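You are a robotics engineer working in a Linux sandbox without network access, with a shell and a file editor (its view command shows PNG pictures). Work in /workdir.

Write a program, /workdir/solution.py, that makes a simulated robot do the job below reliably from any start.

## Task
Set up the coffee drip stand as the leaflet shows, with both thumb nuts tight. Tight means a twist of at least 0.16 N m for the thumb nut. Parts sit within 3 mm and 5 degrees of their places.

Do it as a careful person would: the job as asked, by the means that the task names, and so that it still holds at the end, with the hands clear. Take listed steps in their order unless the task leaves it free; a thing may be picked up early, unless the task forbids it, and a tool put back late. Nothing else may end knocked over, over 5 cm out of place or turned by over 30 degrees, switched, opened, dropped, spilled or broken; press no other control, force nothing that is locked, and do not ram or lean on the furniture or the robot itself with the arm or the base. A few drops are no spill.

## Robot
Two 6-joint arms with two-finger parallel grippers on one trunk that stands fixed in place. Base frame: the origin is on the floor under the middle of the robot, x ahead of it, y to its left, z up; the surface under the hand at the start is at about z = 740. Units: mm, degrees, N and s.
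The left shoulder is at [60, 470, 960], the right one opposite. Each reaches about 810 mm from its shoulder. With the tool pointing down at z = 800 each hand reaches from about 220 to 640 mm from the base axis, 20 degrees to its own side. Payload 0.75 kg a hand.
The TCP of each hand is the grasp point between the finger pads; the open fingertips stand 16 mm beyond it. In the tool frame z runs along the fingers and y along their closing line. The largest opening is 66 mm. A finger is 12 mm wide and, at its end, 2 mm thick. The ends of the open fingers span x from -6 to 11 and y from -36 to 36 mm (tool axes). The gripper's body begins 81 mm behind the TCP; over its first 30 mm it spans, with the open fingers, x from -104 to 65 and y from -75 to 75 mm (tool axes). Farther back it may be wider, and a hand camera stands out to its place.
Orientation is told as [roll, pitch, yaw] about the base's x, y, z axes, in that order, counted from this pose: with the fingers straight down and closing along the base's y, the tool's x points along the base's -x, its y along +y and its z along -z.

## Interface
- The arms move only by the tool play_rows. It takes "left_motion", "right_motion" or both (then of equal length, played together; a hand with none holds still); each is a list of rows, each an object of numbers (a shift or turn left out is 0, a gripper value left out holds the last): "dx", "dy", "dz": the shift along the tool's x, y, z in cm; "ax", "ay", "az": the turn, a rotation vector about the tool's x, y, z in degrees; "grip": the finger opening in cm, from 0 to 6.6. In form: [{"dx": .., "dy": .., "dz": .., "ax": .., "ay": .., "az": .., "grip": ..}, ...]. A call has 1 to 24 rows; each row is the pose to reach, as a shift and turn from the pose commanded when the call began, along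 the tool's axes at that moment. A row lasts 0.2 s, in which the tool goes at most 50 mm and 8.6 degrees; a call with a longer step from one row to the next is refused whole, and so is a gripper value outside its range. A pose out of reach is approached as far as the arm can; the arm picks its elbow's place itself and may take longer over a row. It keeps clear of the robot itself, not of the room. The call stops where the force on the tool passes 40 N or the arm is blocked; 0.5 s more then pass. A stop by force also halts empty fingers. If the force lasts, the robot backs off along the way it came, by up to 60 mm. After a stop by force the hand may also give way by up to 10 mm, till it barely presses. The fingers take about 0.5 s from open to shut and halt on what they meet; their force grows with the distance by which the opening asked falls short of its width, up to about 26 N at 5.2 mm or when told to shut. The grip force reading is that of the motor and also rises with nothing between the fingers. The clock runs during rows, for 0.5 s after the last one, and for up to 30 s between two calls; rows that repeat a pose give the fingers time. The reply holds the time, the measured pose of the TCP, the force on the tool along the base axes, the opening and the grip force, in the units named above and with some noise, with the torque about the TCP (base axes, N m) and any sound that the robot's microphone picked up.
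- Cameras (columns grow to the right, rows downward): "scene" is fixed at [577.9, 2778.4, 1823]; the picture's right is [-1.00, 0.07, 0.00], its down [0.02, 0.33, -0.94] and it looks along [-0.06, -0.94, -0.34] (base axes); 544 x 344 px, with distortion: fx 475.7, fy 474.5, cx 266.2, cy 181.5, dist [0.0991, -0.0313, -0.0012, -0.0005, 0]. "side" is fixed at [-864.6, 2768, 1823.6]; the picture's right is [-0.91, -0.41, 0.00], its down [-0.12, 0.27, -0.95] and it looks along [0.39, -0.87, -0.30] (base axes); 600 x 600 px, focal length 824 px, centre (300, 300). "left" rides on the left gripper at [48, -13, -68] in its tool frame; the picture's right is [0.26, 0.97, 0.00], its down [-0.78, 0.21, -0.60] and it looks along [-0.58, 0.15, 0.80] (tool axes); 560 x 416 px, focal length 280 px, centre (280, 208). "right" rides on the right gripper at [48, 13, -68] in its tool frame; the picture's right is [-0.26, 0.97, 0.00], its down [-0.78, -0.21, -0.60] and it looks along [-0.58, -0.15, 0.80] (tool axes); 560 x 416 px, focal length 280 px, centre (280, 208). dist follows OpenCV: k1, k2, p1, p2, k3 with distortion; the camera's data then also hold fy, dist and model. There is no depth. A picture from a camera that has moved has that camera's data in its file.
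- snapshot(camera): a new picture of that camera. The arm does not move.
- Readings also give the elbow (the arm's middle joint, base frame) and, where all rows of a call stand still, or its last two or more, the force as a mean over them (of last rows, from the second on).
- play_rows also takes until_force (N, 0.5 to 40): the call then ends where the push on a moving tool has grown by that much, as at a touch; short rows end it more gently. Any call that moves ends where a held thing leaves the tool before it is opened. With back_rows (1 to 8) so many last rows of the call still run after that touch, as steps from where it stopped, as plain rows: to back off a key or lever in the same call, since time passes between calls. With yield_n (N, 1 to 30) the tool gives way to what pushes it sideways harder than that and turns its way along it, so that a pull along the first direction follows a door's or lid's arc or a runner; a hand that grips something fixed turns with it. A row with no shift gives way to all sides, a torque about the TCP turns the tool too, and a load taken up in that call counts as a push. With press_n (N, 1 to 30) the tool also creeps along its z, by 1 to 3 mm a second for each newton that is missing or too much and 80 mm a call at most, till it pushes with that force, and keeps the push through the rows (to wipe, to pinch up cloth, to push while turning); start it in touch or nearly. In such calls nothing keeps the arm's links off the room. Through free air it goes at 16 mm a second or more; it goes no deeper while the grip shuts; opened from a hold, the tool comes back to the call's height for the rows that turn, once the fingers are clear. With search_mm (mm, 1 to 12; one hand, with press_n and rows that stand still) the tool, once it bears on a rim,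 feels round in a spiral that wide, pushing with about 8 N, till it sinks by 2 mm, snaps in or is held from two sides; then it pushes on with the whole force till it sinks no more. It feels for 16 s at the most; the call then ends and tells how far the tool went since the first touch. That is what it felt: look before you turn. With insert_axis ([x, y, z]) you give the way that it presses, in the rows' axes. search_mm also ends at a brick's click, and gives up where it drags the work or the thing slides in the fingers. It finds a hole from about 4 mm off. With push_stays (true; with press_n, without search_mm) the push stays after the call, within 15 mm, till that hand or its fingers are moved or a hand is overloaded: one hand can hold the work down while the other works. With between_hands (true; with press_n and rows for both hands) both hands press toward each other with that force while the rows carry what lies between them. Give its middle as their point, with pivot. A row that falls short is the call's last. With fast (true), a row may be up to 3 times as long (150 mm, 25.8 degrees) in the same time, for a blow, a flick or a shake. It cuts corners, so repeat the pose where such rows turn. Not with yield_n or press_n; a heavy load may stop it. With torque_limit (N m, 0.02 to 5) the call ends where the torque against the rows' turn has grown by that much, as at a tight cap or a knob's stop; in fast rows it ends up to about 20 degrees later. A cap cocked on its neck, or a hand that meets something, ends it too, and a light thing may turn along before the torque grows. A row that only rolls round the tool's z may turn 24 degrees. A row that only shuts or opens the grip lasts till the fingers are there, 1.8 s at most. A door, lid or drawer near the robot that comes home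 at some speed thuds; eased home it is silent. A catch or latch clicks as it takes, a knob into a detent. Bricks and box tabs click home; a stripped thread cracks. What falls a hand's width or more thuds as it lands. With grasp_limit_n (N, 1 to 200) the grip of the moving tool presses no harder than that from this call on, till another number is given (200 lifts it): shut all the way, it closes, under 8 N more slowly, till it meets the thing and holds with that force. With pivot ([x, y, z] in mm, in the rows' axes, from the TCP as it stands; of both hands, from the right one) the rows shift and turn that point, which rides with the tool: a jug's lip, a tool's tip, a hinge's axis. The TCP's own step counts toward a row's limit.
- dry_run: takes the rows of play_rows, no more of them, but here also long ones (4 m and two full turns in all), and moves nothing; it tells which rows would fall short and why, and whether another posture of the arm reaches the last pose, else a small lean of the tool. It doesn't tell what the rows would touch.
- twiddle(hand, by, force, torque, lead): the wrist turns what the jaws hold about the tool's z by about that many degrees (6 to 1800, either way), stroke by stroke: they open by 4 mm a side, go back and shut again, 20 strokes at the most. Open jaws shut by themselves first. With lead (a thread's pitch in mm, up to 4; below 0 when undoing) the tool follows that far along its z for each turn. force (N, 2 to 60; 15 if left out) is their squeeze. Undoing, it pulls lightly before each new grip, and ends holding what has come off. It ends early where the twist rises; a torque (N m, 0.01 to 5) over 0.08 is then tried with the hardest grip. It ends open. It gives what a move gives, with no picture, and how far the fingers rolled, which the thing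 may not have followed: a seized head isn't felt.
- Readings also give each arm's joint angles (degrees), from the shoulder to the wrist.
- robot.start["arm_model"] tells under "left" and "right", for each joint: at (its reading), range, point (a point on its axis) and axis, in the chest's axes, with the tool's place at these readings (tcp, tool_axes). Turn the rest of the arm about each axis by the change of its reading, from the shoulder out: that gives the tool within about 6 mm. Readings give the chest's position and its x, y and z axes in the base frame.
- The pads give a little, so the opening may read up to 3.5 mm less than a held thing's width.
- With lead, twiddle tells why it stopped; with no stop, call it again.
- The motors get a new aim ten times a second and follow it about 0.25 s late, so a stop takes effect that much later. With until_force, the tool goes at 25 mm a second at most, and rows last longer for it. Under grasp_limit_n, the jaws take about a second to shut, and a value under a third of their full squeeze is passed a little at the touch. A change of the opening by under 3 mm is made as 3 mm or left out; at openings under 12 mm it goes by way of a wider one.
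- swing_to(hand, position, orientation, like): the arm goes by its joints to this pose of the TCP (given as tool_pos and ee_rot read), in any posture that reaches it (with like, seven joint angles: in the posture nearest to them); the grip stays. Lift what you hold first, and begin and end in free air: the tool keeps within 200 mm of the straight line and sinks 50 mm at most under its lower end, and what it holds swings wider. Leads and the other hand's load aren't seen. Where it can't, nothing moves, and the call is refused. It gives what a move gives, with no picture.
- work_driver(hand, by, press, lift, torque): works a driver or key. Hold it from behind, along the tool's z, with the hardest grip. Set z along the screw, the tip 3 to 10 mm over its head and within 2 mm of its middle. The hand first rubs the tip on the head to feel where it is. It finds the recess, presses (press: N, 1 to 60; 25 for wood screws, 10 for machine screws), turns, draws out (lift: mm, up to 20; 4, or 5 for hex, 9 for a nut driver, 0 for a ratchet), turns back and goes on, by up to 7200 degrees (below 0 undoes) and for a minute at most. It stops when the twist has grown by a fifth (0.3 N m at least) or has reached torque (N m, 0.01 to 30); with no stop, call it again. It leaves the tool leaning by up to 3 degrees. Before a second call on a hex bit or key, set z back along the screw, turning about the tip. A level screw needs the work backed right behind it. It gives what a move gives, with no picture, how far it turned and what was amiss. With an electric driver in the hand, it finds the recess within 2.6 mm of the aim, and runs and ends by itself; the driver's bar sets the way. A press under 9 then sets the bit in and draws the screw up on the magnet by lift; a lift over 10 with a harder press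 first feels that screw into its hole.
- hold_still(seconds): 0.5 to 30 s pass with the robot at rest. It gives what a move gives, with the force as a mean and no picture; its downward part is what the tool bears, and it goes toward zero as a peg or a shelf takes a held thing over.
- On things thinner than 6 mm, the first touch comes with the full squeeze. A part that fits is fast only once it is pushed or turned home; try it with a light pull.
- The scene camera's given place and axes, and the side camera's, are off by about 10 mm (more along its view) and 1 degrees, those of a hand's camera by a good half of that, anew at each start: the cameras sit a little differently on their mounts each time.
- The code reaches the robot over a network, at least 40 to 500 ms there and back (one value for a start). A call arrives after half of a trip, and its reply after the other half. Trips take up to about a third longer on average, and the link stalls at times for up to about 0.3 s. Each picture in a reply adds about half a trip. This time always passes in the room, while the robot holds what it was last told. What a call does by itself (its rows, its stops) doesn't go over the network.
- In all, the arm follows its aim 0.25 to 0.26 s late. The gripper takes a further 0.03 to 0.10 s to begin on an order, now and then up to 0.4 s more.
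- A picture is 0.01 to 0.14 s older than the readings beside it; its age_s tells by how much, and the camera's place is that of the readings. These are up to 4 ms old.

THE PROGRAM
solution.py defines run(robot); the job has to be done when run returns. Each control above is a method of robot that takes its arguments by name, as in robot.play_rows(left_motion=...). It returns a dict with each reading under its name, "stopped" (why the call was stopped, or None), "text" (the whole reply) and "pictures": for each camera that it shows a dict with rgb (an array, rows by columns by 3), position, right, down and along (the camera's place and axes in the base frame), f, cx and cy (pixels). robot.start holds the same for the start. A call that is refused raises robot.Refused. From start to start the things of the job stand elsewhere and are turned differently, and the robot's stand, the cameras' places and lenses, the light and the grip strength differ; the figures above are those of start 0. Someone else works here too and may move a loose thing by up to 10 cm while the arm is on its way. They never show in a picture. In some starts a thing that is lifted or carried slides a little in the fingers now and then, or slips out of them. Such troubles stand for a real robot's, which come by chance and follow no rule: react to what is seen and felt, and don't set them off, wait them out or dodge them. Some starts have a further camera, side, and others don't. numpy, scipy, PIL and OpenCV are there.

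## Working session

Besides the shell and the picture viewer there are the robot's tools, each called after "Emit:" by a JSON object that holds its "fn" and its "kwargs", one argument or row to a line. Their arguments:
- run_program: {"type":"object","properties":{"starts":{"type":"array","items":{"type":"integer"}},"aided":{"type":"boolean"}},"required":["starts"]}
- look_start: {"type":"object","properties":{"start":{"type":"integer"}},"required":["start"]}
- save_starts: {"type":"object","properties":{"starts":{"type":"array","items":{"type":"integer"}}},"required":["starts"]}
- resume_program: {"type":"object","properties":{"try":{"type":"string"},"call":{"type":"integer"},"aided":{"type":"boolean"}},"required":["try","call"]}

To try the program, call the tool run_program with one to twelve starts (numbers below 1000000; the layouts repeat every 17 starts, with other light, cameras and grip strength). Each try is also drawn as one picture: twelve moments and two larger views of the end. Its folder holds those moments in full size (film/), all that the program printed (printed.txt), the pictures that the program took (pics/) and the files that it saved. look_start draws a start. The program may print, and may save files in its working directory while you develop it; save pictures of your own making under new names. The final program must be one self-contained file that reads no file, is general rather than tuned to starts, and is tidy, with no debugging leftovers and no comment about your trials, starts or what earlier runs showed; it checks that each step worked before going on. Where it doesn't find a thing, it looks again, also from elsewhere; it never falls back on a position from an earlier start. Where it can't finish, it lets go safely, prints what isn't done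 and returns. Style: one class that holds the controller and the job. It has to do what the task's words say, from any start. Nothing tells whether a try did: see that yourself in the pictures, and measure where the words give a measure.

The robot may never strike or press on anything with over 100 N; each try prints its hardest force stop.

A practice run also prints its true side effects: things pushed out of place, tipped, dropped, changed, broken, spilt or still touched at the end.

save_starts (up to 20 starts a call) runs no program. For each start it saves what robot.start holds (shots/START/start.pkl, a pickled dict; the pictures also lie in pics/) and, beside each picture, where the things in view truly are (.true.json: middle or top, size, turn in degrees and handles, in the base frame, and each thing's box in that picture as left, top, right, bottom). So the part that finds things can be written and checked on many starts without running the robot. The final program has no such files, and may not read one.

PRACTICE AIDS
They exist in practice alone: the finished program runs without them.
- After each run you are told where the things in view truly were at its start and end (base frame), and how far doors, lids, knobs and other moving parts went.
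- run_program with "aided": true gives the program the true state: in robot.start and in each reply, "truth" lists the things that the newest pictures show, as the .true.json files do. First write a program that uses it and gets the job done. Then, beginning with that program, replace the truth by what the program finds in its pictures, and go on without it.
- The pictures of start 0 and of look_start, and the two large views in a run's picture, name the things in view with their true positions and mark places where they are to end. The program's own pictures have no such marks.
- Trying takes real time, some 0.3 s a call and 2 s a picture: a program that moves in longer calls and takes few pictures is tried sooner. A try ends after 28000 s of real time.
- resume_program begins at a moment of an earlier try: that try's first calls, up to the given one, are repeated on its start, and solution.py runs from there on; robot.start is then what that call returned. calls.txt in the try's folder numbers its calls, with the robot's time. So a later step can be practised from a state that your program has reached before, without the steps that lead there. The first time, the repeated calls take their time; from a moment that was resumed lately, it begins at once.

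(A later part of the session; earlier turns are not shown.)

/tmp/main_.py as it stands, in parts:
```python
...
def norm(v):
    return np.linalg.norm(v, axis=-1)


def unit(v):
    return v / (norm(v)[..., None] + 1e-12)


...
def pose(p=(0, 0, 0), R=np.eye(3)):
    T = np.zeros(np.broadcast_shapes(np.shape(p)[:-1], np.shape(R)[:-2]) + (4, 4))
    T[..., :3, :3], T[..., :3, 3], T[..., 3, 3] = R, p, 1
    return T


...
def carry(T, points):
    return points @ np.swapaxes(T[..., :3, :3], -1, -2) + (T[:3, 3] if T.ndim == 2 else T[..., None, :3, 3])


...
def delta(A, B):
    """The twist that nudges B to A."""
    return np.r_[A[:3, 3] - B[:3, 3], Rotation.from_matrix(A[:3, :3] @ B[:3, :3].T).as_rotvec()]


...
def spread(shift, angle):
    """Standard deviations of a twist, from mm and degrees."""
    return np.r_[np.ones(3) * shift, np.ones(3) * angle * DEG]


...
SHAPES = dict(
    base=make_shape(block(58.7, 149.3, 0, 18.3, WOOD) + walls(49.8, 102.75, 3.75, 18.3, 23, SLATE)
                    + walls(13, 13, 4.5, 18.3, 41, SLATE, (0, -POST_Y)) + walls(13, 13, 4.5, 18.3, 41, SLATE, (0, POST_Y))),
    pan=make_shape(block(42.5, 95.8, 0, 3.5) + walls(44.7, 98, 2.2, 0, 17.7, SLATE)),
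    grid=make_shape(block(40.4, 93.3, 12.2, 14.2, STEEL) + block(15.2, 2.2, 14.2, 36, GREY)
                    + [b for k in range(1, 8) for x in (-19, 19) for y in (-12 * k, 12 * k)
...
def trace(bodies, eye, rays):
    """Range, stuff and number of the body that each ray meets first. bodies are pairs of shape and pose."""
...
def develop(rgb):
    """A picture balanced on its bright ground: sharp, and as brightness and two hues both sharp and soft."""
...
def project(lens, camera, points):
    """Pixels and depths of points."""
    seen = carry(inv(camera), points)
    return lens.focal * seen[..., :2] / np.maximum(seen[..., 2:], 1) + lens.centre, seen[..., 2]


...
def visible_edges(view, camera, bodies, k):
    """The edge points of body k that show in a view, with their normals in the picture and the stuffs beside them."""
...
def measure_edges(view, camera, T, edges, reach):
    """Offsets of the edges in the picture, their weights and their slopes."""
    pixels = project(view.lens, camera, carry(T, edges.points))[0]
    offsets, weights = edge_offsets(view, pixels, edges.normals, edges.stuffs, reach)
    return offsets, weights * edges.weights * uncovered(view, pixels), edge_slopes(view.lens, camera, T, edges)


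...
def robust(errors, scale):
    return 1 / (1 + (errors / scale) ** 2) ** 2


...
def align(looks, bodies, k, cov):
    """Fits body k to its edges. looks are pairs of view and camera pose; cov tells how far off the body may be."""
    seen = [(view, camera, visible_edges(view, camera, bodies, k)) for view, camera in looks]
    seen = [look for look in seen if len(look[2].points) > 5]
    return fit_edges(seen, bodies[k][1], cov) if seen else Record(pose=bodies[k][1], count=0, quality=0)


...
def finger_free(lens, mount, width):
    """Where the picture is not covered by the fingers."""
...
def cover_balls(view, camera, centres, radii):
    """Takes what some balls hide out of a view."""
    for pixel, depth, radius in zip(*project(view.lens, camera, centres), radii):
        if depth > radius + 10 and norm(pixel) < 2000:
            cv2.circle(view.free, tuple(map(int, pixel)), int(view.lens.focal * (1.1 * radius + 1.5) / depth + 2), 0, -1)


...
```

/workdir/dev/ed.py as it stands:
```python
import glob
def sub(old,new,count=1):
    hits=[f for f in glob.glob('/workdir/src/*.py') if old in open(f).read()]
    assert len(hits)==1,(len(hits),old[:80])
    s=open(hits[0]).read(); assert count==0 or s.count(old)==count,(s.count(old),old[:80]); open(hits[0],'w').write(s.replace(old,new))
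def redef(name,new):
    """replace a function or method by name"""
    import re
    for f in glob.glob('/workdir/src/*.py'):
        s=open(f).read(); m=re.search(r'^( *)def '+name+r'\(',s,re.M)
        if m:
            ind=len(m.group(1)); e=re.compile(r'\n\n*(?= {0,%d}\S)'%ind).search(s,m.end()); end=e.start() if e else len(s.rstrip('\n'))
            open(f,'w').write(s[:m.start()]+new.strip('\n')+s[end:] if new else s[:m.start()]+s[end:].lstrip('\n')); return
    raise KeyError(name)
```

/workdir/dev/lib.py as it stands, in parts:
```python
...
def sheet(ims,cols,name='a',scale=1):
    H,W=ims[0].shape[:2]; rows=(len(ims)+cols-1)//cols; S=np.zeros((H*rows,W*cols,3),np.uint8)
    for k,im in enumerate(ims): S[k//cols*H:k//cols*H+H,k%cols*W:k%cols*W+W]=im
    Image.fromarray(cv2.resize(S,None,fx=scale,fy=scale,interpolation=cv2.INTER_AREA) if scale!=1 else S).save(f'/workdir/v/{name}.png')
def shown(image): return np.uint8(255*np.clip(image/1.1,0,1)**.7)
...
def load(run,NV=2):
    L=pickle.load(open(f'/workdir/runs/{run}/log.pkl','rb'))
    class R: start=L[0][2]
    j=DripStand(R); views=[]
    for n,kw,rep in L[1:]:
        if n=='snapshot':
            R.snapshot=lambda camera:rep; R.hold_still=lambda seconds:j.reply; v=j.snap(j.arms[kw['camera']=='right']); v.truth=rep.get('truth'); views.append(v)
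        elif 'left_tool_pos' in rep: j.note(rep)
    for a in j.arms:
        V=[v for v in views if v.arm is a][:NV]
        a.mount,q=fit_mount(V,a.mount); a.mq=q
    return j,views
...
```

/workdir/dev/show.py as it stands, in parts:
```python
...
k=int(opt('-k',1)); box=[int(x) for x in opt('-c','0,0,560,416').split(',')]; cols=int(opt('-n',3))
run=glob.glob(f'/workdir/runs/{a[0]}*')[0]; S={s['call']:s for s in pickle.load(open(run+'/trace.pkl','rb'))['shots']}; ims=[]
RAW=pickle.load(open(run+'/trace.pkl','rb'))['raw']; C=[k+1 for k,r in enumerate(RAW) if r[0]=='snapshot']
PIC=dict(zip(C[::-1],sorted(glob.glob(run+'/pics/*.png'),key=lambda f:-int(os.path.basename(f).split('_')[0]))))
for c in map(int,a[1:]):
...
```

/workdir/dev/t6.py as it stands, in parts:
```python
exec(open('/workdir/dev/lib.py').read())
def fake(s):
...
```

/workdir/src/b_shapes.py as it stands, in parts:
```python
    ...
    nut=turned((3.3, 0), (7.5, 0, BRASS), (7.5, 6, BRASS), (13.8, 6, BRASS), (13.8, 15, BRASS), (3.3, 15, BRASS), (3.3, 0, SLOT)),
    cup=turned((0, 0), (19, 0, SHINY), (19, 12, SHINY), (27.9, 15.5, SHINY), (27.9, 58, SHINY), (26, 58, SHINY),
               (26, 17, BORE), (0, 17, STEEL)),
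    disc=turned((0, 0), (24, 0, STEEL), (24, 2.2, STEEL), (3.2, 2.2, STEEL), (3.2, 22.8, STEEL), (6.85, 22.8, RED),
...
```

View /workdir/v/a.png

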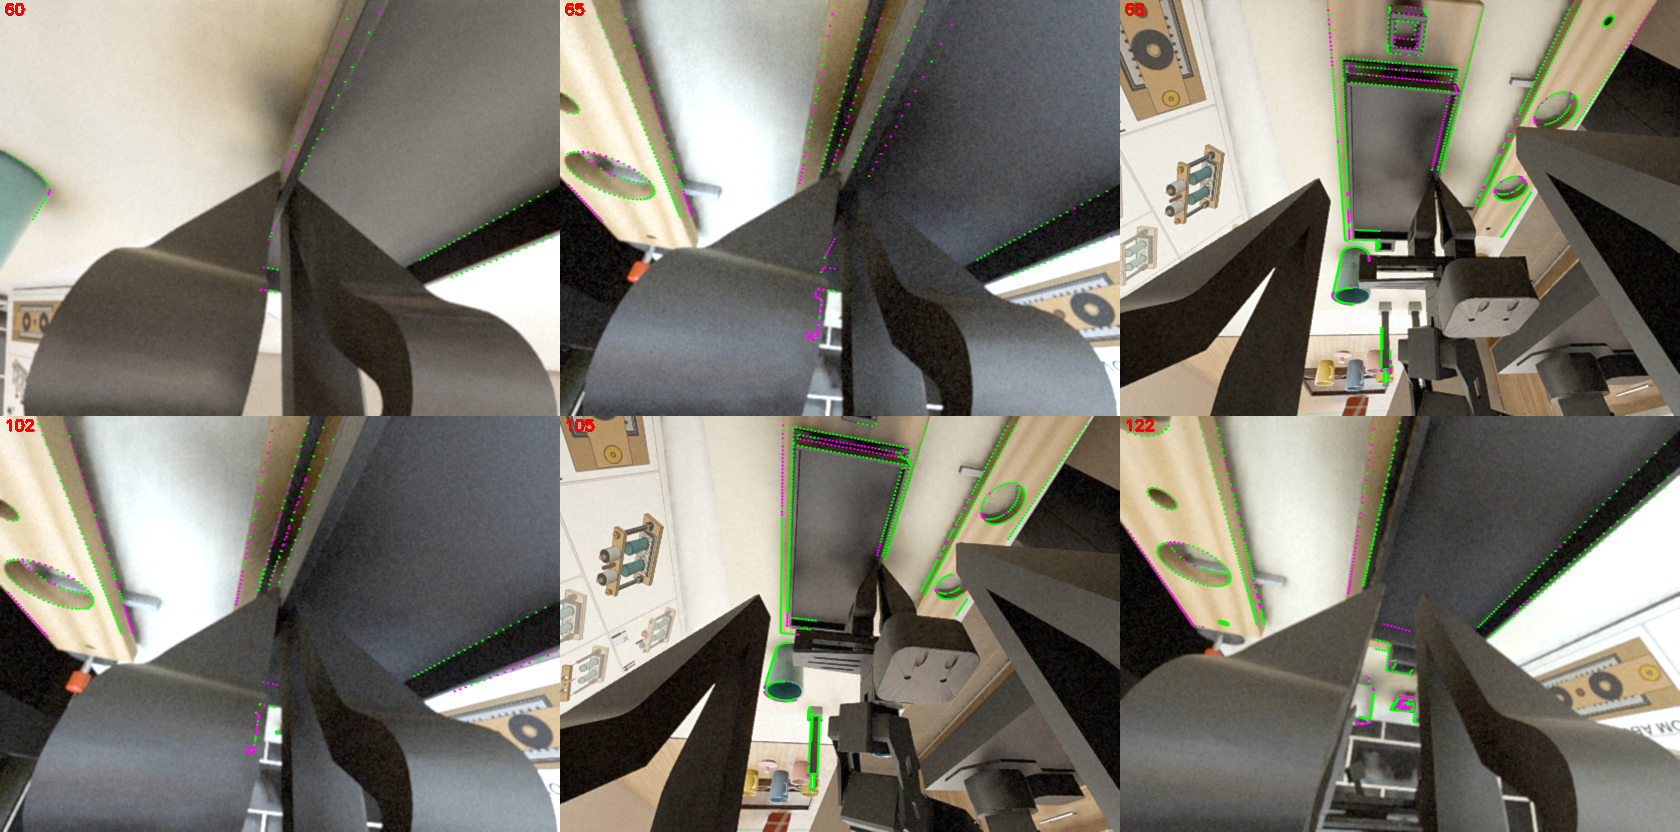

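```bash
cd /workdir && sed -n '/STATE cup/,/STATE disc/p' runs/017_start41/log.txt | grep -v -e settle -e vantage -e cpu | cut -c1-165 | head -64;  sed -n '/STATE disc/,$p' runs/017_start41/log.txt | grep -v -e settle -e vantage -e cpu | cut -c1-165
```

```text
 551  1176 STATE cup
 551  1176 TAKE cup right cost 0.6 at [ 415.  -249.2  747.7] tilt 1 grip [-4.4  0.  37.3] lean 29 heading 90
 555  1189   look r base:0.55 ?cup:0.74 
 558  1192   look r base:0.57 ?cup:0.81 
 560  1196   grip 0 -> 55.1 f32.1 moved [-0.3 -0.1  0.1]
 561  1198 PUT cup right [510.9   9.1 895.4] 
 563  1199   look r base:0.54 brid:0.21 *cup:0.73 | hand cup [-0.1  0.9  0.3  0.  -0.   0. ] | off [ -99.6 -257.1 -127.6] tilt 0.5 sd 0.64
 568  1210   look r brid:0.85 *cup:0.61 | hand cup [-0.1  1.   0.5 -0.   0.1  0. ] | off [-0.1 -1.  23. ] tilt 0.5 sd 0.50
 571  1218   look l brid:0.80 *cup:0.49 | hand cup [0.  0.9 0.4 0.  0.2 0. ] | off [ 0.5 -0.9 25.5] tilt 0.4 sd 0.36
 574  1225   rub 0 [ 0.1 -0.2  1.4 -0.  -0.   0.1] F [3.8, 4.3, -0.1] | off [ 0.1 -0.3  6. ] tilt 0.0 sd 0.36
 575  1227   rub 0 [ 0.2 -0.5  1.4 -0.1 -0.1 -0.2] F [-4.1, -4.1, -3.6] | off [ 0.3 -0.6 -0.6] tilt 0.2 sd 0.36
 576  1228   grip 63 -> 63.0 f0.0 moved [0.4 0.9 0.6]
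 579  1231   look r brid:0.90 ?cup:0.50 
 581  1233   FOLLOWED cup 0.50 [ 0.2 -1.3 -1.5 -0.5  0.2  0.2]
 581  1233   look l brid:0.61 ?cup:0.65 
 581  1233   end off [ 0.4 -1.2 -3.7] tilt 0.3
 581  1233 SETBACK RuntimeError('the cup sits askew')
 582  1235   grip 66 -> 66.1 f0.0 moved [0. 0. 0.]
 583  1236   grip 66 -> 66.1 f0.0 moved [ 0.3 -0.4  0.2]
 583  1236 TAKE cup left cost 0.6 at [511.    7.7 891.8] tilt 0 grip [ 1.1  4.3 37.3] lean 30 heading -60
 587  1245   look l base:0.59 ?cup:0.47 
 590  1249   look l base:0.53 ?cup:0.59 
 593  1255   grip 0 -> 54.2 f31.8 moved [0.8 0.7 1.5]
 594  1256 PUT cup left [510.6   8.9 895.6] 
 596  1258   look l base:0.71 brid:0.71 *cup:0.65 | hand cup [-0.6 -0.  -0.7  0.3  0.5 -0.2] | off [-0.  -0.3 13.3] tilt 1.1 sd 0.56
 599  1261   look l base:0.46 brid:0.79 *cup:0.65 | hand cup [-0.7  0.  -0.7  0.2  0.5 -0.2] | off [ 0.4  2.2 22.8] tilt 0.4 sd 0.42
 602  1269   look r brid:0.88 *cup:0.41 | hand cup [-0.6 -0.1 -1.2  0.3  0.3 -0.7] | off [ 0.   2.5 25.8] tilt 0.3 sd 0.33
 607  1277   rub 0 [-0.3 -0.1 -2.8  0.1  0.2  0.2] F [3.7, -2.3, 0.4] | off [-0.4 -0.   1.8] tilt 0.2 sd 0.33
 608  1279   rub 0 [-0.1 -0.6 -1.  -0.3 -0.1  0.4] F [-1.0, -0.2, -1.7] | off [-0.1 -0.9 -3.5] tilt 0.3 sd 0.33
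 610  1281   grip 62 -> 62.3 f0.2 moved [0.9 0.2 0.2]
 613  1284   look l base:0.53 brid:0.86 ?cup:0.56 
 615  1286   FOLLOWED cup 0.14 [ 0.2  0.5 -3.6 -0.3  0.3 -0. ]
 615  1286   look r brid:0.86 ?cup:0.71 
 615  1286   end off [ 0.2  1.4 -4.3] tilt 0.7
 615  1286 SETBACK RuntimeError('the cup sits askew')
 616  1288   grip 66 -> 66.1 f0.1 moved [-0.4  0.3 -0.1]
 617  1289   grip 66 -> 66.1 f0.0 moved [0. 0. 0.]
 617  1289 TAKE cup left cost 0.6 at [510.7  10.2 891.3] tilt 1 grip [ 1.1  4.3 37.3] lean 31 heading -60
 621  1297   look l base:0.59 ?cup:0.52 
 624  1301   look l base:0.55 ?cup:0.64 
 629  1309   grip 0 -> 54.2 f31.8 moved [ 0.4 -1.1  0.8]
 630  1311 PUT cup left [510.5   8.8 895.6] 
 632  1312   look l base:0.74 brid:0.64 *cup:0.64 | hand cup [-0.8 -0.5  0.1  0.1  0.1 -0.2] | off [ 0.1 -0.7 16.4] tilt 0.7 sd 0.55
 635  1316   look l base:0.76 brid:0.82 *cup:0.61 | hand cup [-0.8 -0.4  0.1  0.   0.1 -0.2] | off [ 0.1 -0.7 32.2] tilt 0.3 sd 0.43
 638  1324   look r brid:0.88 *cup:0.20 | hand cup [-0.8 -0.4  0.1  0.   0.1 -0.2] | off [ 0.6 -1.  33. ] tilt 0.4 sd 0.43
 641  1330   look r base:0.59 brid:0.87 *cup:0.51 | hand cup [-0.8 -0.6 -0.1  0.3  0.  -0.6] | off [ 0.6 -0.7 33.8] tilt 0.4 sd 0.34
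 646  1338   rub 0 [ 1.2 -0.1  4.2 -0.3 -0.4 -0. ] F [2.0, -0.6, 0.4] | off [ 1.5 -0.3  8.8] tilt 0.5 sd 0.34
 647  1340   rub 0 [-0.7  0.4  1.7  0.1 -0.1  0. ] F [-0.6, 0.2, -2.0] | off [-0.3  0.4  2.5] tilt 0.1 sd 0.34
 648  1342   rub 0 [-0.8 -0.3  2.1 -0.1  0.  -0.1] F [-2.5, 3.3, -1.6] | off [-0.8 -0.3 -0.4] tilt 0.1 sd 0.34
 651  1346   grip 62 -> 62.1 f0.0 moved [ 0.1 -0.1  0. ]
 654  1349   look l base:0.58 brid:0.84 ?cup:0.58 
 656  1351   FOLLOWED cup 0.42 [ 0.8  2.3 -4.3  0.3  1.4 -1.1]
 656  1351   look r base:0.58 brid:0.85 ?cup:0.73 
 656  1351   end off [ 0.7  2.4 -5.1] tilt 1.0
 656  1351 SETBACK RuntimeError('the cup sits askew')
 657  1353   grip 66 -> 66.1 f0.1 moved [ 0.3 -0.3 -3. ]
 658  1354   grip 66 -> 66.1 f0.0 moved [0. 0. 0.]
 658  1354 TAKE cup left cost 0.6 at [511.3  11.1 890.5] tilt 1 grip [ 1.1  4.3 37.3] lean 30 heading -62
 662  1361   look l base:0.61 ?cup:0.48 
 665  1365   look l base:0.57 ?cup:0.56 
 667  1369   grip 0 -> 54.2 f31.8 moved [0.7 0.3 0.4]
 668  1371 PUT cup left [510.6   8.8 895.7] 
 670  1372   look l base:0.65 brid:0.76 *cup:0.64 | hand cup [-0.7  0.5  0.1  0.3  0.2 -0.2] | off [ 1.  -0.8 18.2] tilt 0.8 sd 0.50
 673  1375   look l base:0.50 brid:0.88 *cup:0.59 | hand cup [-0.8  0.5  0.2  0.3  0.2 -0.2] | off [ 0.4 -0.6 28.8] tilt 0.2 sd 0.42
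 843  1641 STATE disc
 843  1641 TAKE disc right cost 3.5 at [ 373.  -472.2  747.8] tilt 19 grip [ 0.9  0.  31.4] lean 11 heading -90
 847  1652   FOLLOWED disc 0.54 [-0.1 -3.9 -5.3 -2.5  0.2 -0. ]
 847  1652   look r ?disc:0.72 
 850  1656   look r ?disc:0.83 
 853  1660   grip 0 -> 12.6 f32.1 moved [ 0.4 -0.3  0.3]
 854  1663 PUT disc right [510.4   8.8 910.3] 
 856  1664   look r *disc:0.67 | hand disc [-0.6 -0.3 -0.7  0.   0.2 -0. ] | off [-135.3 -484.5 -112.3] tilt 16.6 sd 1.11
 861  1676   look r *disc:0.71 cup:0.44 | hand disc [-0.5 -0.  -1.   0.1  0.2 -0.1] | off [-1.9 -0.  52. ] tilt 0.5 sd 0.63
 864  1685   look l *disc:0.72 cup:0.66 | hand disc [ 0.2  0.1 -2.8  0.   0.   0. ] | off [-3.  -0.8 55.9] tilt 0.2 sd 0.36
 869  1693   rub 0 [-0.9  0.5 -8.7 -0.4  0.5  0.1] F [6.4, 7.8, 0.0] | off [-1.3  0.3 24.2] tilt 0.6 sd 0.36
 870  1694   rub 0 [-0.7 -0.6 -6.9 -0.5  0.4  0.1] F [-3.6, -3.4, -4.2] | off [-1.  -0.9  9.3] tilt 0.7 sd 0.36
 872  1697   grip 21 -> 20.5 f0.0 moved [-0.   0.2  0.6]
 875  1700   look r ?disc:0.49 cup:0.32 
 877  1702   look l ?disc:0.67 cup:0.43 
 877  1702   end off [ 0.4 -0.1  0.6] tilt 0.2
 877  1702 TAKE disc right cost 1.3 at [ 331.7 -255.1  747.7] tilt 0 grip [ 0.4  0.6 31.2] lean 15 heading -30
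 881  1715   look r base:0.47 ?disc:0.73 
 884  1719   look r ?disc:0.77 
 886  1722   grip 0 -> 12.4 f32.2 moved [0.2 0.1 0.2]
 887  1725 PUT disc right [507.5 -95.3 911.7] 
 889  1726   look r base:0.51 *disc:0.80 | hand disc [-0.2 -0.4 -0.1 -0.3  0.1  0.1] | off [-174.5 -159.5 -111.7] tilt 1.0 sd 0.85
 894  1736   look r base:0.66 *disc:0.58 cup:0.44 | hand disc [-0.2 -0.4 -0.1 -0.2  0.1  0.1] | off [-1.5 -0.5 52.2] tilt 0.6 sd 0.59
 897  1744   FOLLOWED disc 0.32 [-1.4 -1.9  2.5 -1.3  0.9 -0. ]
 897  1744   look l *disc:0.53 cup:0.53 | hand disc [ 1.4 -0.8 -3.   0.   1.4 -0. ] | off [-2.5 -2.3 57.6] tilt 1.7 sd 1.09
 901  1755   look l *disc:0.59 cup:0.40 | hand disc [ 0.9 -0.1 -3.1 -0.7  2.   0.2] | off [-2.8 -1.3 59.2] tilt 2.1 sd 0.58
 904  1761   rub 0 [ 0.6  0.5 -1.1  0.1 -0.1  0. ] F [6.5, 6.9, 1.6] | off [ 0.6  0.6 31.9] tilt 0.1 sd 0.58
 905  1762   rub 0 [ 0.8  1.1  2.3  0.2 -0.2  0. ] F [4.8, 4.1, 0.7] | off [ 1.   1.3 26.3] tilt 0.3 sd 0.58
 906  1764   rub 0 [ 1.3  1.1  6.   0.3 -0.3 -0. ] F [6.1, 5.4, 2.2] | off [ 1.5  1.3 24.2] tilt 0.4 sd 0.58
 907  1769   rub 1.5 [0.  0.9 1.9 0.2 0.  0.1] F [2.1, 2.2, -2.0] | off [ 0.   1.  18.1] tilt 0.2 sd 0.62
 908  1771   rub 0 [ 0.4  0.6  3.1  0.3 -0.1  0.1] F [-0.9, 0.1, -0.9] | off [ 0.4  0.8 13.2] tilt 0.3 sd 0.62
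 909  1773   rub 0 [ 0.9  0.1  5.2  0.1 -0.2  0. ] F [5.6, 4.9, 1.3] | off [ 1.   0.1 10.4] tilt 0.2 sd 0.62
 910  1774   grip 21 -> 20.5 f0.1 moved [-0.1  0.1 -2.6]
 913  1778   look r base:0.61 ?disc:0.65 cup:0.33 
 913  1778   end off [0.7 0.6 0. ] tilt 0.1
 913  1778 STATE lid
 913  1778 TAKE lid left cost 2.1 at [345.5 402.1 745. ] tilt 12 grip [ 0.8 -0.2 22.9] lean 19 heading 76
 917  1790   look l ?lid:0.81 
 920  1793   look l ?lid:0.84 
 922  1796   grip 0 -> 16.4 f32.1 moved [0.2 0.2 0.1]
 923  1798 PUT lid left [510.3   8.8 945.2] 
 925  1799   look l *lid:0.87 | hand lid [-0.6 -0.9  0.   0.5  0.6 -0.3] | off [-163.1  393.7 -183.5] tilt 13.6 sd 0.97
 930  1812   look l base:0.63 *lid:0.68 cup:0.45 | hand lid [-0.5 -0.9  0.1  0.5  0.4 -0.3] | off [ 0.1  0.4 19. ] tilt 0.3 sd 0.51
 933  1819   look r *lid:0.48 cup:0.60 | hand lid [-0.6 -0.9  0.1  0.5  0.3 -0.3] | off [ 0.8  0.1 21. ] tilt 0.4 sd 0.31
 937  1825   rub 0 [-0.2  0.1  2.2 -0.1 -0.   0.2] F [-7.4, 7.4, -3.7] | off [-0.1  0.1  0.2] tilt 0.1 sd 0.31
 938  1827   grip 24 -> 24.3 f0.0 moved [0.  0.1 0.3]
 941  1830   look l base:0.65 ?lid:0.90 cup:0.87 
 941  1830   end off [-0.3  0.3 -0.2] tilt 0.2
 941  1830 TAKE lid right cost 0.4 at [ 385.9 -331.1  747.5] tilt 0 grip [ 0.3  0.3 20.6] lean 15 heading -45
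 946  1844   look r ?lid:0.92 
 949  1847   look r ?lid:0.89 
 952  1852   grip 0 -> 16.6 f31.9 moved [-0.1 -0.2  0.1]
 953  1854 PUT lid right [508.2 -95.4 946. ] 
 955  1855   look r *lid:0.87 | hand lid [-0.4  0.3  0.1 -0.4 -0.   0.1] | off [-123.  -235.6 -184.9] tilt 0.2 sd 0.90
 960  1864   look r base:0.76 *lid:0.64 cup:0.20 | hand lid [-0.4  0.3  0.1 -0.4  0.   0.1] | off [-0.8  1.5 19.1] tilt 0.2 sd 0.48
 962  1869   rub 0 [ 1.3  0.1 -0.   0.1 -0.2 -0.2] F [9.4, 6.8, 4.7] | off [ 1.4  0.1 -2. ] tilt 0.2 sd 0.48
 966  1874   grip 25 -> 24.5 f0.0 moved [-0.2 -0.1 -0. ]
 969  1877   look r base:0.72 ?lid:0.88 cup:0.34 
 969  1877   end off [ 0.5 -0.1 -0.4] tilt 0.1
 969  1877 STATE brush
 969  1877 TAKE brush right cost 1.1 at [ 364.7 -416.1  747.4] tilt 0 grip [-2.1  1.2 66.8] lean 30 heading 60
 973  1887   look r base:0.60 ?brus:0.71 
 977  1892   look r base:0.58 ?brus:0.77 
 980  1898   grip 0 -> 16.6 f31.6 moved [-0.6  0.  -0.2]
 981  1900 PUT brush right [510. -43. 877.] 
 983  1901   look r base:0.66 brid:0.81 *brus:0.75 | hand brush [-0.9  0.   0.  -0.2 -1.2  0.1] | off [-144.2 -372.8  -87.2] tilt 1.4 sd 0.77
 988  1912   look r base:0.86 brid:0.87 *brus:0.85 | hand brush [-0.9 -0.   0.4 -0.3 -1.2  0.2] | off [ 2.4  0.5 39.5] tilt 0.4 sd 0.58
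 991  1920   FOLLOWED brush 0.63 [ 3.  -2.8 -1.2 -2.5 -2.2 -0.1]
 991  1920   look l brid:0.84 *brus:0.88 | hand brush [ 1.3 -3.7  0.5  2.2  0.6 -1.1] | off [ 5.  -2.4 39.2] tilt 3.4 sd 1.01
 994  1928   FOLLOWED brush 0.70 [-3.5  1.6  1.6  0.3  2.2 -0. ]
 994  1928   look l base:0.71 brid:0.81 *brus:0.86 | hand brush [-0.1  0.1 -0.7  0.4  1.  -0.1] | off [ 1.5 -0.7 42. ] tilt 2.5 sd 1.05
 999  1936   rub 0 [-0.6 -0.7 -0.1 -0.1  0.3  0.1] F [-4.7, -3.6, -4.3] | off [-1.  -0.8 22.9] tilt 0.3 sd 1.04
1000  1938   rub 0 [-0.8  0.3 -0.5  0.1  0.1  0.2] F [3.2, 2.5, -0.9] | off [-0.8  0.4 14.4] tilt 0.1 sd 1.04
1001  1940   rub 0 [-0.9 -0.6 -0.2 -0.1  0.1 -0.1] F [-0.8, 0.5, -1.3] | off [-1.1 -0.7  6.2] tilt 0.1 sd 1.04
1002  1941   rub 0 [-0.2 -0.   4.3  0.  -0.2  0.3] F [-4.9, -3.7, -3.0] | off [ 0.  -0.   2.5] tilt 0.2 sd 1.04
1003  1942   grip 25 -> 24.5 f0.1 moved [ 0.9  0.7 -0.6]
1006  1946   look r base:0.71 brid:0.77 ?brus:0.59 
1008  1948   look l base:0.68 brid:0.82 ?brus:0.79 
1008  1948   end off [0.9 0.  0.6] tilt 0.3
1009  1949   grip 66 -> 65.7 f0.1 moved [0. 0. 0.]
1010  1950   grip 34 -> 34.6 f0.1 moved [-0.6 -0.2  0.7]
1011  1951   grip 66 -> 65.7 f0.1 moved [0. 0. 0.]
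1012  1952   grip 45 -> 44.5 f0.1 moved [ 0.3 -0.   1.4]
1014  1961 STATE end
```

```bash
cd /workdir && python3 dev/show.py 017_start41 558 571 579 581 602 638 -n 3
```

```text
(no output)
```

View /workdir/v/a.png

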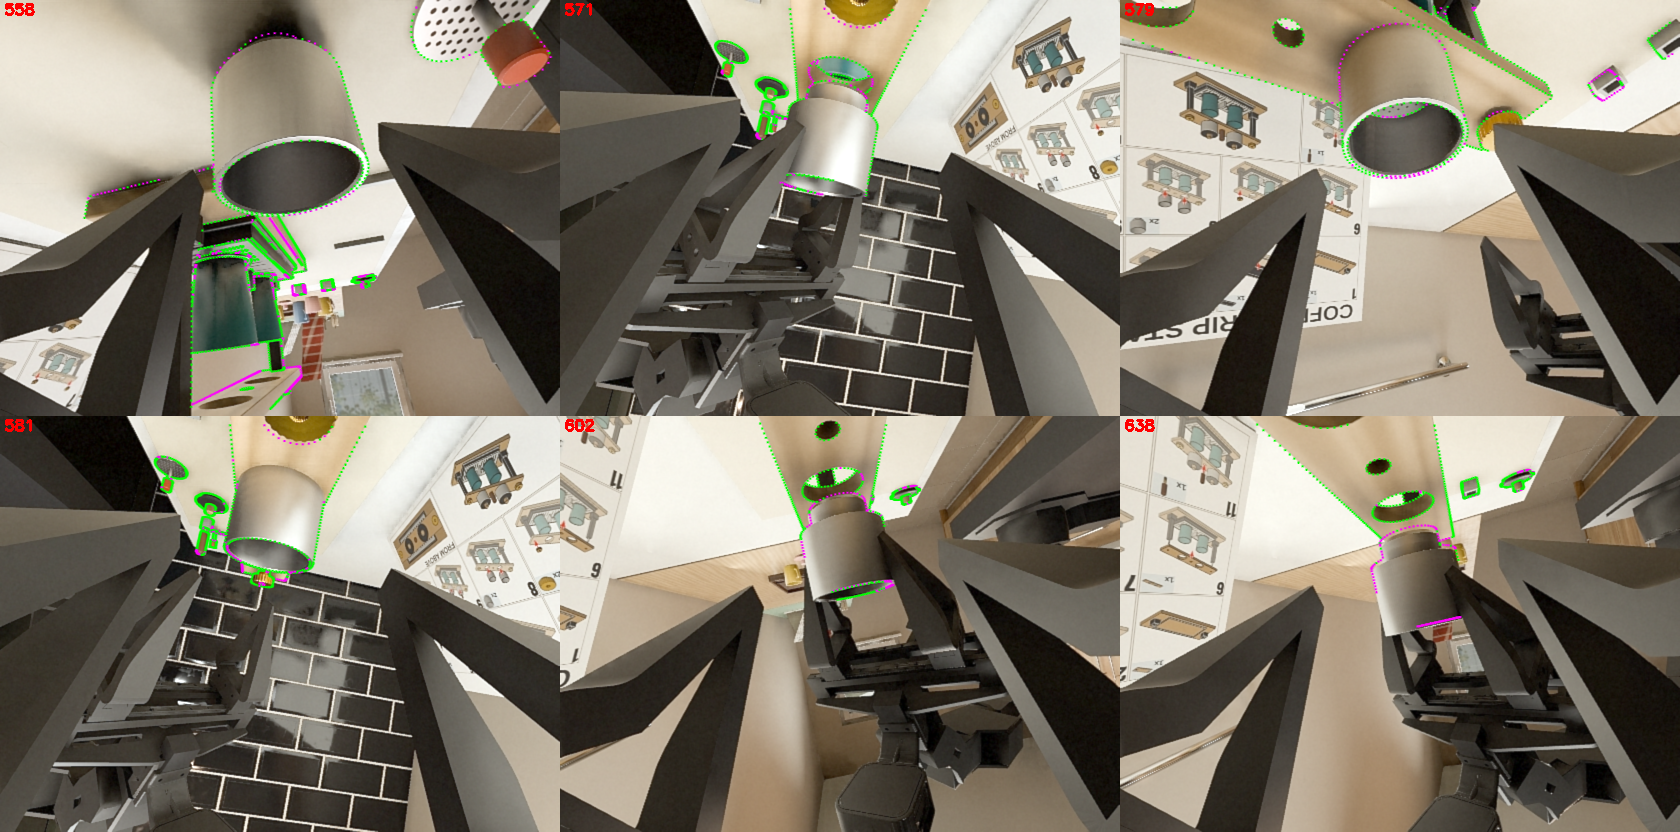

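```bash
cd /workdir && cat > dev/data.py <<'EOF'
exec(open('/workdir/dev/lib.py').read())
def shots(run):
    run=glob.glob(f'/workdir/runs/{run}*')[0]; D=pickle.load(open(run+'/trace.pkl','rb')); C=[k+1 for k,r in enumerate(D['raw']) if r[0]=='snapshot']
    PIC=dict(zip(C[::-1],sorted(glob.glob(run+'/pics/*.png'),key=lambda f:-int(os.path.basename(f).split('_')[0]))))
    S={s['call']:dict(s,file=PIC[s['call']],run=os.path.basename(run)) for s in D['shots']}
    return list(S.values())
def view_of(s):
    v=develop(np.array(Image.open(s['file']).convert('RGB'))); v.lens=Record(focal=s['lens'][0],centre=s["lens"][1],size=(416,560)); v.camera=s['camera']; v.free=finger_free(v.lens,s['mount'],s["width"])
    cover_balls(v,v.camera,*s['other'][:2]); v.B=[(SHAPES[t[0]],t[1]) for t in s['things']]; return v
def closeups(runs,kind,far=220,share=.8):
    out=[]
    for r in runs:
        for s in shots(r):
            for k,(kd,T,q) in enumerate(s['things']):
                if kd==kind and q is not None:
                    sh=SHAPES[kind]; c=carry(T,sh.middle); d=norm(c-s['camera'][:3,3]); L=Record(focal=s['lens'][0],centre=s['lens'][1])
                    u,z=project(L,s['camera'],carry(T,sh.points[::5])); ins=((u>0)&(u<[560,416])).all(1).mean()
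                    if d<far and ins>share and z.min()>10: out.append((s,k,d,q))
    return out
def tile(s,k,size=330,raw=False):
    v=view_of(s); sh,T=v.B[k]; u=project(v.lens,v.camera,carry(T,sh.points))[0]; c=(u.max(0)+u.min(0))/2; h=(u.max(0)-u.min(0)).max()/2*1.15+4; z=size/2/h
    M=np.array([[z,0,size/2-z*c[0]],[0,z,size/2-z*c[1]]]); im=cv2.warpAffine(shown(v.image),M,(size,size),flags=cv2.INTER_CUBIC)
    e=visible_edges(v,v.camera,v.B,k)
    if not raw and len(e.points)>5:
        p=project(v.lens,v.camera,carry(T,e.points))[0]; off,w,_=measure_edges(v,v.camera,T,e,1.5)
        for a,o,ww in zip(p,off,w): cv2.circle(im,tuple(int(x) for x in (M@[*a,1])*8),9,(0,255,0) if ww>0 and abs(o)<1 else (255,0,255),-1,cv2.LINE_AA,3)
    cv2.putText(im,f"{s['run'][-2:]}:{s['call']} {s['things'][k][2] or 0:.2f}",(4,14),0,.5,(255,0,0),2); return im
RUNS17=['017_start37','017_start34','017_start39','017_start41']
EOF
cat > dev/tiles.py <<'EOF'
exec(open('/workdir/dev/data.py').read())
kind,far,n=sys.argv[1],float(sys.argv[2]),int(sys.argv[3]); runs=[a for a in sys.argv[4:] if a[0]!='-'] or RUNS17
ims=[]
for kd in kind.split(','):
    C=closeups(runs,kd,far); rng=np.random.default_rng(1); print(kd,len(C),np.percentile([c[3] for c in C],[10,50,90]))
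    ims+=[tile(*C[i][:2],raw='-raw' in sys.argv) for i in rng.choice(len(C),n,replace=len(C)<n)]
sheet(ims,5)
EOF
python3 dev/tiles.py nut,disc,brush 170 5
```

```text
nut 158 [0.51 0.63 0.77]
disc 10 [0.57 0.72 0.8 ]
brush 5 [0.64 0.75 0.82]
```

View /workdir/v/a.png

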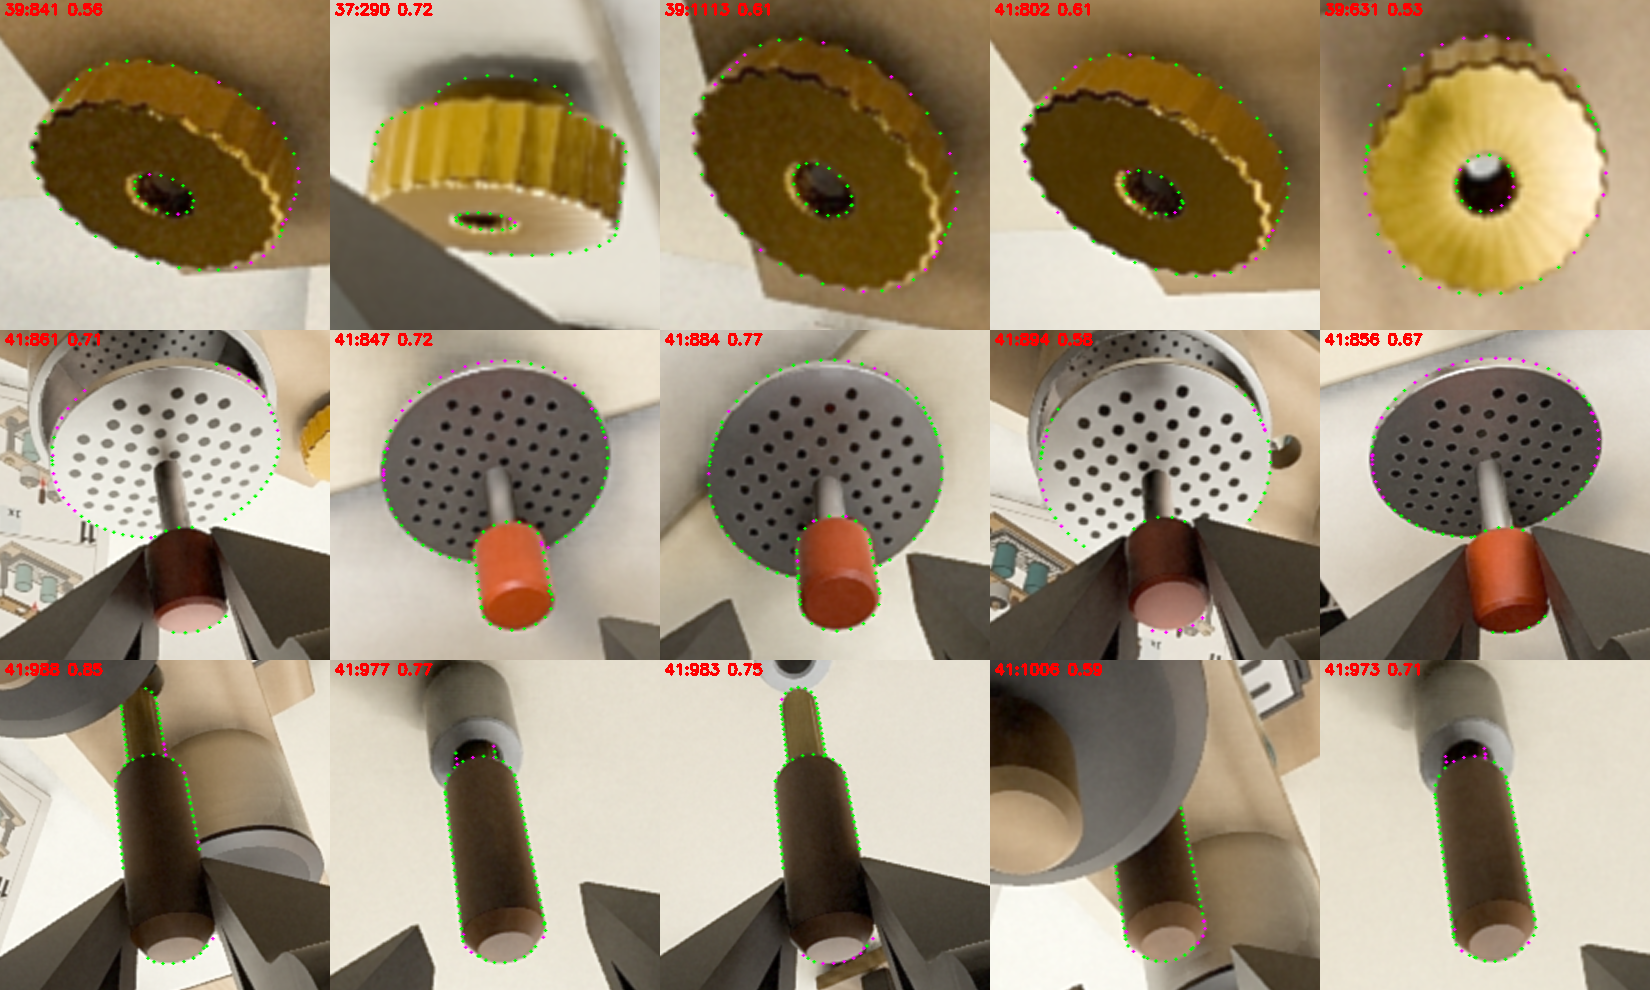

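```bash
cd /workdir && python3 - <<'EOF'
exec(open('/workdir/dev/ed.py').read())
sub("""(19, 0, SHINY), (19, 12, SHINY), (27.9, 15.5, SHINY), (27.9, 58, SHINY), (26, 58, SHINY),
               (26, 17, BORE), (0, 17, STEEL)),""","""(19, 0, SHINY), (19, 16, SHINY), (27.9, 16, SHINY), (27.9, 58, SHINY), (26, 58, SHINY),
               (26, 19, BORE), (0, 19, STEEL)),""")
EOF
cat > dev/dims.py <<'EOF'
exec(open('/workdir/dev/data.py').read())
def params(sh):
    P=set()
    for b in sh.blocks:
        if b[6]!=SLOT: P|={('x',round(abs(v),2)) for v in b[:2]}|{('y',round(abs(v),2)) for v in b[2:4]}|{('z',round(v,2)) for v in b[4:6]}
        else: P|={('x',round(abs(v),2)) for v in b[:2]}
    for x,y,r0,z0,r1,z1,_ in sh.cones: P|={('r',r0),('r',r1),('z',round(z0,2)),('z',round(z1,2))}|({('cy',abs(y))} if y else set())
    return sorted(p for p in P if p[1]>0)
def warp(sh,P,pts):
    D=np.zeros((len(pts),3,len(P))); I={p:k for k,p in enumerate(P)}
    for n,p in enumerate(pts):
        for x,y,r0,z0,r1,z1,_ in sh.cones:
            r=np.hypot(p[0]-x,p[1]-y); a=np.clip(((r-r0)*(r1-r0)+(p[2]-z0)*(z1-z0))/((r1-r0)**2+(z1-z0)**2),0,1)
            if np.hypot(r-r0-a*(r1-r0),p[2]-z0-a*(z1-z0))<1e-3:
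                out=unit(np.array([p[0]-x,p[1]-y,0]))
                for w,rr,zz in((1-a,r0,z0),(a,r1,z1)):
                    if ('r',rr) in I: D[n,:,I['r',rr]]+=w*out
                    if ('z',round(zz,2)) in I: D[n,2,I['z',round(zz,2)]]+=w
                if y: D[n,1,I['cy',abs(y)]]=np.sign(y)
                break
        else:
            for k,ax in enumerate('xyz'):
                key=(ax,round(abs(p[k]),2))
                if key in I: D[n,k,I[key]]=np.sign(p[k])
    return D
runs=RUNS17 if len(sys.argv)<3 else sys.argv[2:]
for kind in sys.argv[1].split(','):
    sh=SHAPES[kind]; P=params(sh); C=closeups(runs,kind,330 if sh.radius>35 else 240,.5); rng=np.random.default_rng(0); C=[C[i] for i in rng.permutation(len(C))[:110]]
    data=[]; Q=[]
    for s,k,d,q in C:
        v=view_of(s); T0=v.B[k][1]; cov=np.diag(spread(.7,.5 if sh.radius>60 else .8)**2)
        f=align([(v,v.camera)],v.B,k,4*cov); Q.append(f.quality)
        if f.quality<.35: continue
        v.B[k]=(sh,f.pose); e=visible_edges(v,v.camera,v.B,k)
        if len(e.points)<15: continue
        off,w,S=measure_edges(v,v.camera,f.pose,e,max(2,1.3*280/d)); J=np.einsum('ni,nik->nk',S[:,:3]@f.pose[:3,:3],warp(sh,P,e.points))
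        data.append((off,w,np.c_[S[:,:6],e.outward*1.],J,delta(T0,f.pose),np.diag(np.r_[1/np.diag(cov),1/.15**2]),max(.6,.3*280/d),np.zeros(7)))
    x=np.zeros(len(P)); 
    for it in range(12):
        H=np.eye(len(P))/1.5**2; g=np.zeros(len(P)); cnt=np.zeros(len(P))
        for off,w,S,J,mu,Li,sc,t in data:
            ww=w*robust(off-S@t-J@x,sc*(4 if it<3 else 2.2))/sc**2*.15; A=S.T@(S*ww[:,None])+Li; b=S.T@(ww*off)+Li@np.r_[mu,0]; B=S.T@(J*ww[:,None])
            t[:]=np.linalg.solve(A,b-B@x); H+=J.T@(J*ww[:,None])-B.T@np.linalg.solve(A,B); g+=J.T@(ww*off)-B.T@np.linalg.solve(A,b)
        x=np.linalg.solve(H,g)
    sd=np.sqrt(np.diag(np.linalg.inv(H)))
    print(kind,len(data),'Q',np.percentile(Q,[10,50,90]),' '.join(f'{p[0]}{p[1]:g}>{p[1]+d:.2f}({e:.2f})' for p,d,e in zip(P,x,sd) if e<1),flush=True)
EOF
(python3 dev/dims.py base,pan,grid,beaker,post,holder > /tmp/d1.txt & python3 dev/dims.py bridge,nut,cup,disc,lid,brush,stand > /tmp/d2.txt; wait; cat /tmp/d1.txt /tmp/d2.txt)
```

```text
base 108 Q [0.5  0.69 0.84] x8.5>8.63(0.07) x13>12.86(0.05) x46.05>46.04(0.06) x49.8>49.50(0.04) x58.7>59.30(0.05) y99>99.25(0.08) y102.75>102.68(0.07) y117>117.23(0.08) y121.5>121.70(0.12) y138.5>138.95(0.14) y143>143.21(0.09) y149.3>149.16(0.09) z18.3>17.97(0.08) z23>23.05(0.09) z41>41.35(0.10)
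pan 101 Q [0.42 0.63 0.85] x42.5>42.18(0.06) x44.7>44.95(0.05) y95.8>95.58(0.11) y98>98.14(0.09) z3.5>4.10(0.12) z17.7>17.56(0.10)
grid 109 Q [0.57 0.7  0.8 ] cy52>52.14(0.03) r26>26.24(0.03) r29>28.81(0.03) x4.5>4.30(0.04) x15.2>15.36(0.12) x33.5>33.56(0.04) x40.4>40.74(0.05) y2.2>2.43(0.06) y93.3>93.82(0.05) z12.2>13.00(0.10) z14.2>14.24(0.03) z16.7>17.07(0.06) z36>35.47(0.16)
beaker 97 Q [0.34 0.58 0.74] r19.6>19.72(0.58) r22.4>23.13(0.07) r26>25.94(0.05) r28.9>28.79(0.05) z75>74.87(0.11)
post 100 Q [0.49 0.67 0.88] r3>2.88(0.03) x7.7>7.57(0.04) y7.7>7.66(0.03) z130>130.12(0.12) z154>153.61(0.15)
holder 25 Q [0.17 0.51 0.88] x9>8.66(0.19) x13.4>13.39(0.12) y9>8.86(0.21) y13.4>13.57(0.08) z20>19.38(0.18)
bridge 108 Q [0.62 0.75 0.84] cy52>52.14(0.06) cy130>130.30(0.21) r3.8>3.70(0.13) r6>6.06(0.03) r20.5>20.59(0.03) x29.1>28.99(0.02) y147.9>148.19(0.09) z12>11.56(0.04)
nut 108 Q [0.52 0.62 0.75] r3.3>3.35(0.02) r7.5>7.21(0.14) r13.8>13.63(0.02) z6>5.68(0.11) z15>14.88(0.09)
cup 85 Q [0.24 0.48 0.6 ] r19>18.66(0.17) r26>25.99(0.04) r27.9>28.00(0.04) z16>15.52(0.15) z19>18.09(0.16) z58>57.64(0.10)
disc 20 Q [0.45 0.69 0.8 ] r3.2>2.95(0.26) r6.85>6.93(0.06) r24>24.06(0.10) z2.2>2.15(0.25) z22.8>22.61(0.23) z38>37.31(0.21)
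lid 37 Q [0.74 0.85 0.91] r7>7.51(0.33) r9>9.04(0.05) r22.5>22.03(0.38) r24>23.88(0.39) r29.1>29.07(0.05) z6>6.17(0.19) z7.5>7.27(0.18) z11.4>11.16(0.21) z24>23.87(0.20) z26>25.54(0.36)
brush 14 Q [0.68 0.73 0.87] r5>4.99(0.10) r6>6.15(0.42) r8.85>8.90(0.05) z31>31.07(0.29) z75>74.10(0.40) z78>77.84(0.46)
stand 8 Q [0.51 0.59 0.68] r6>6.37(0.25) r11.9>11.88(0.09) z21>21.21(0.29)
```

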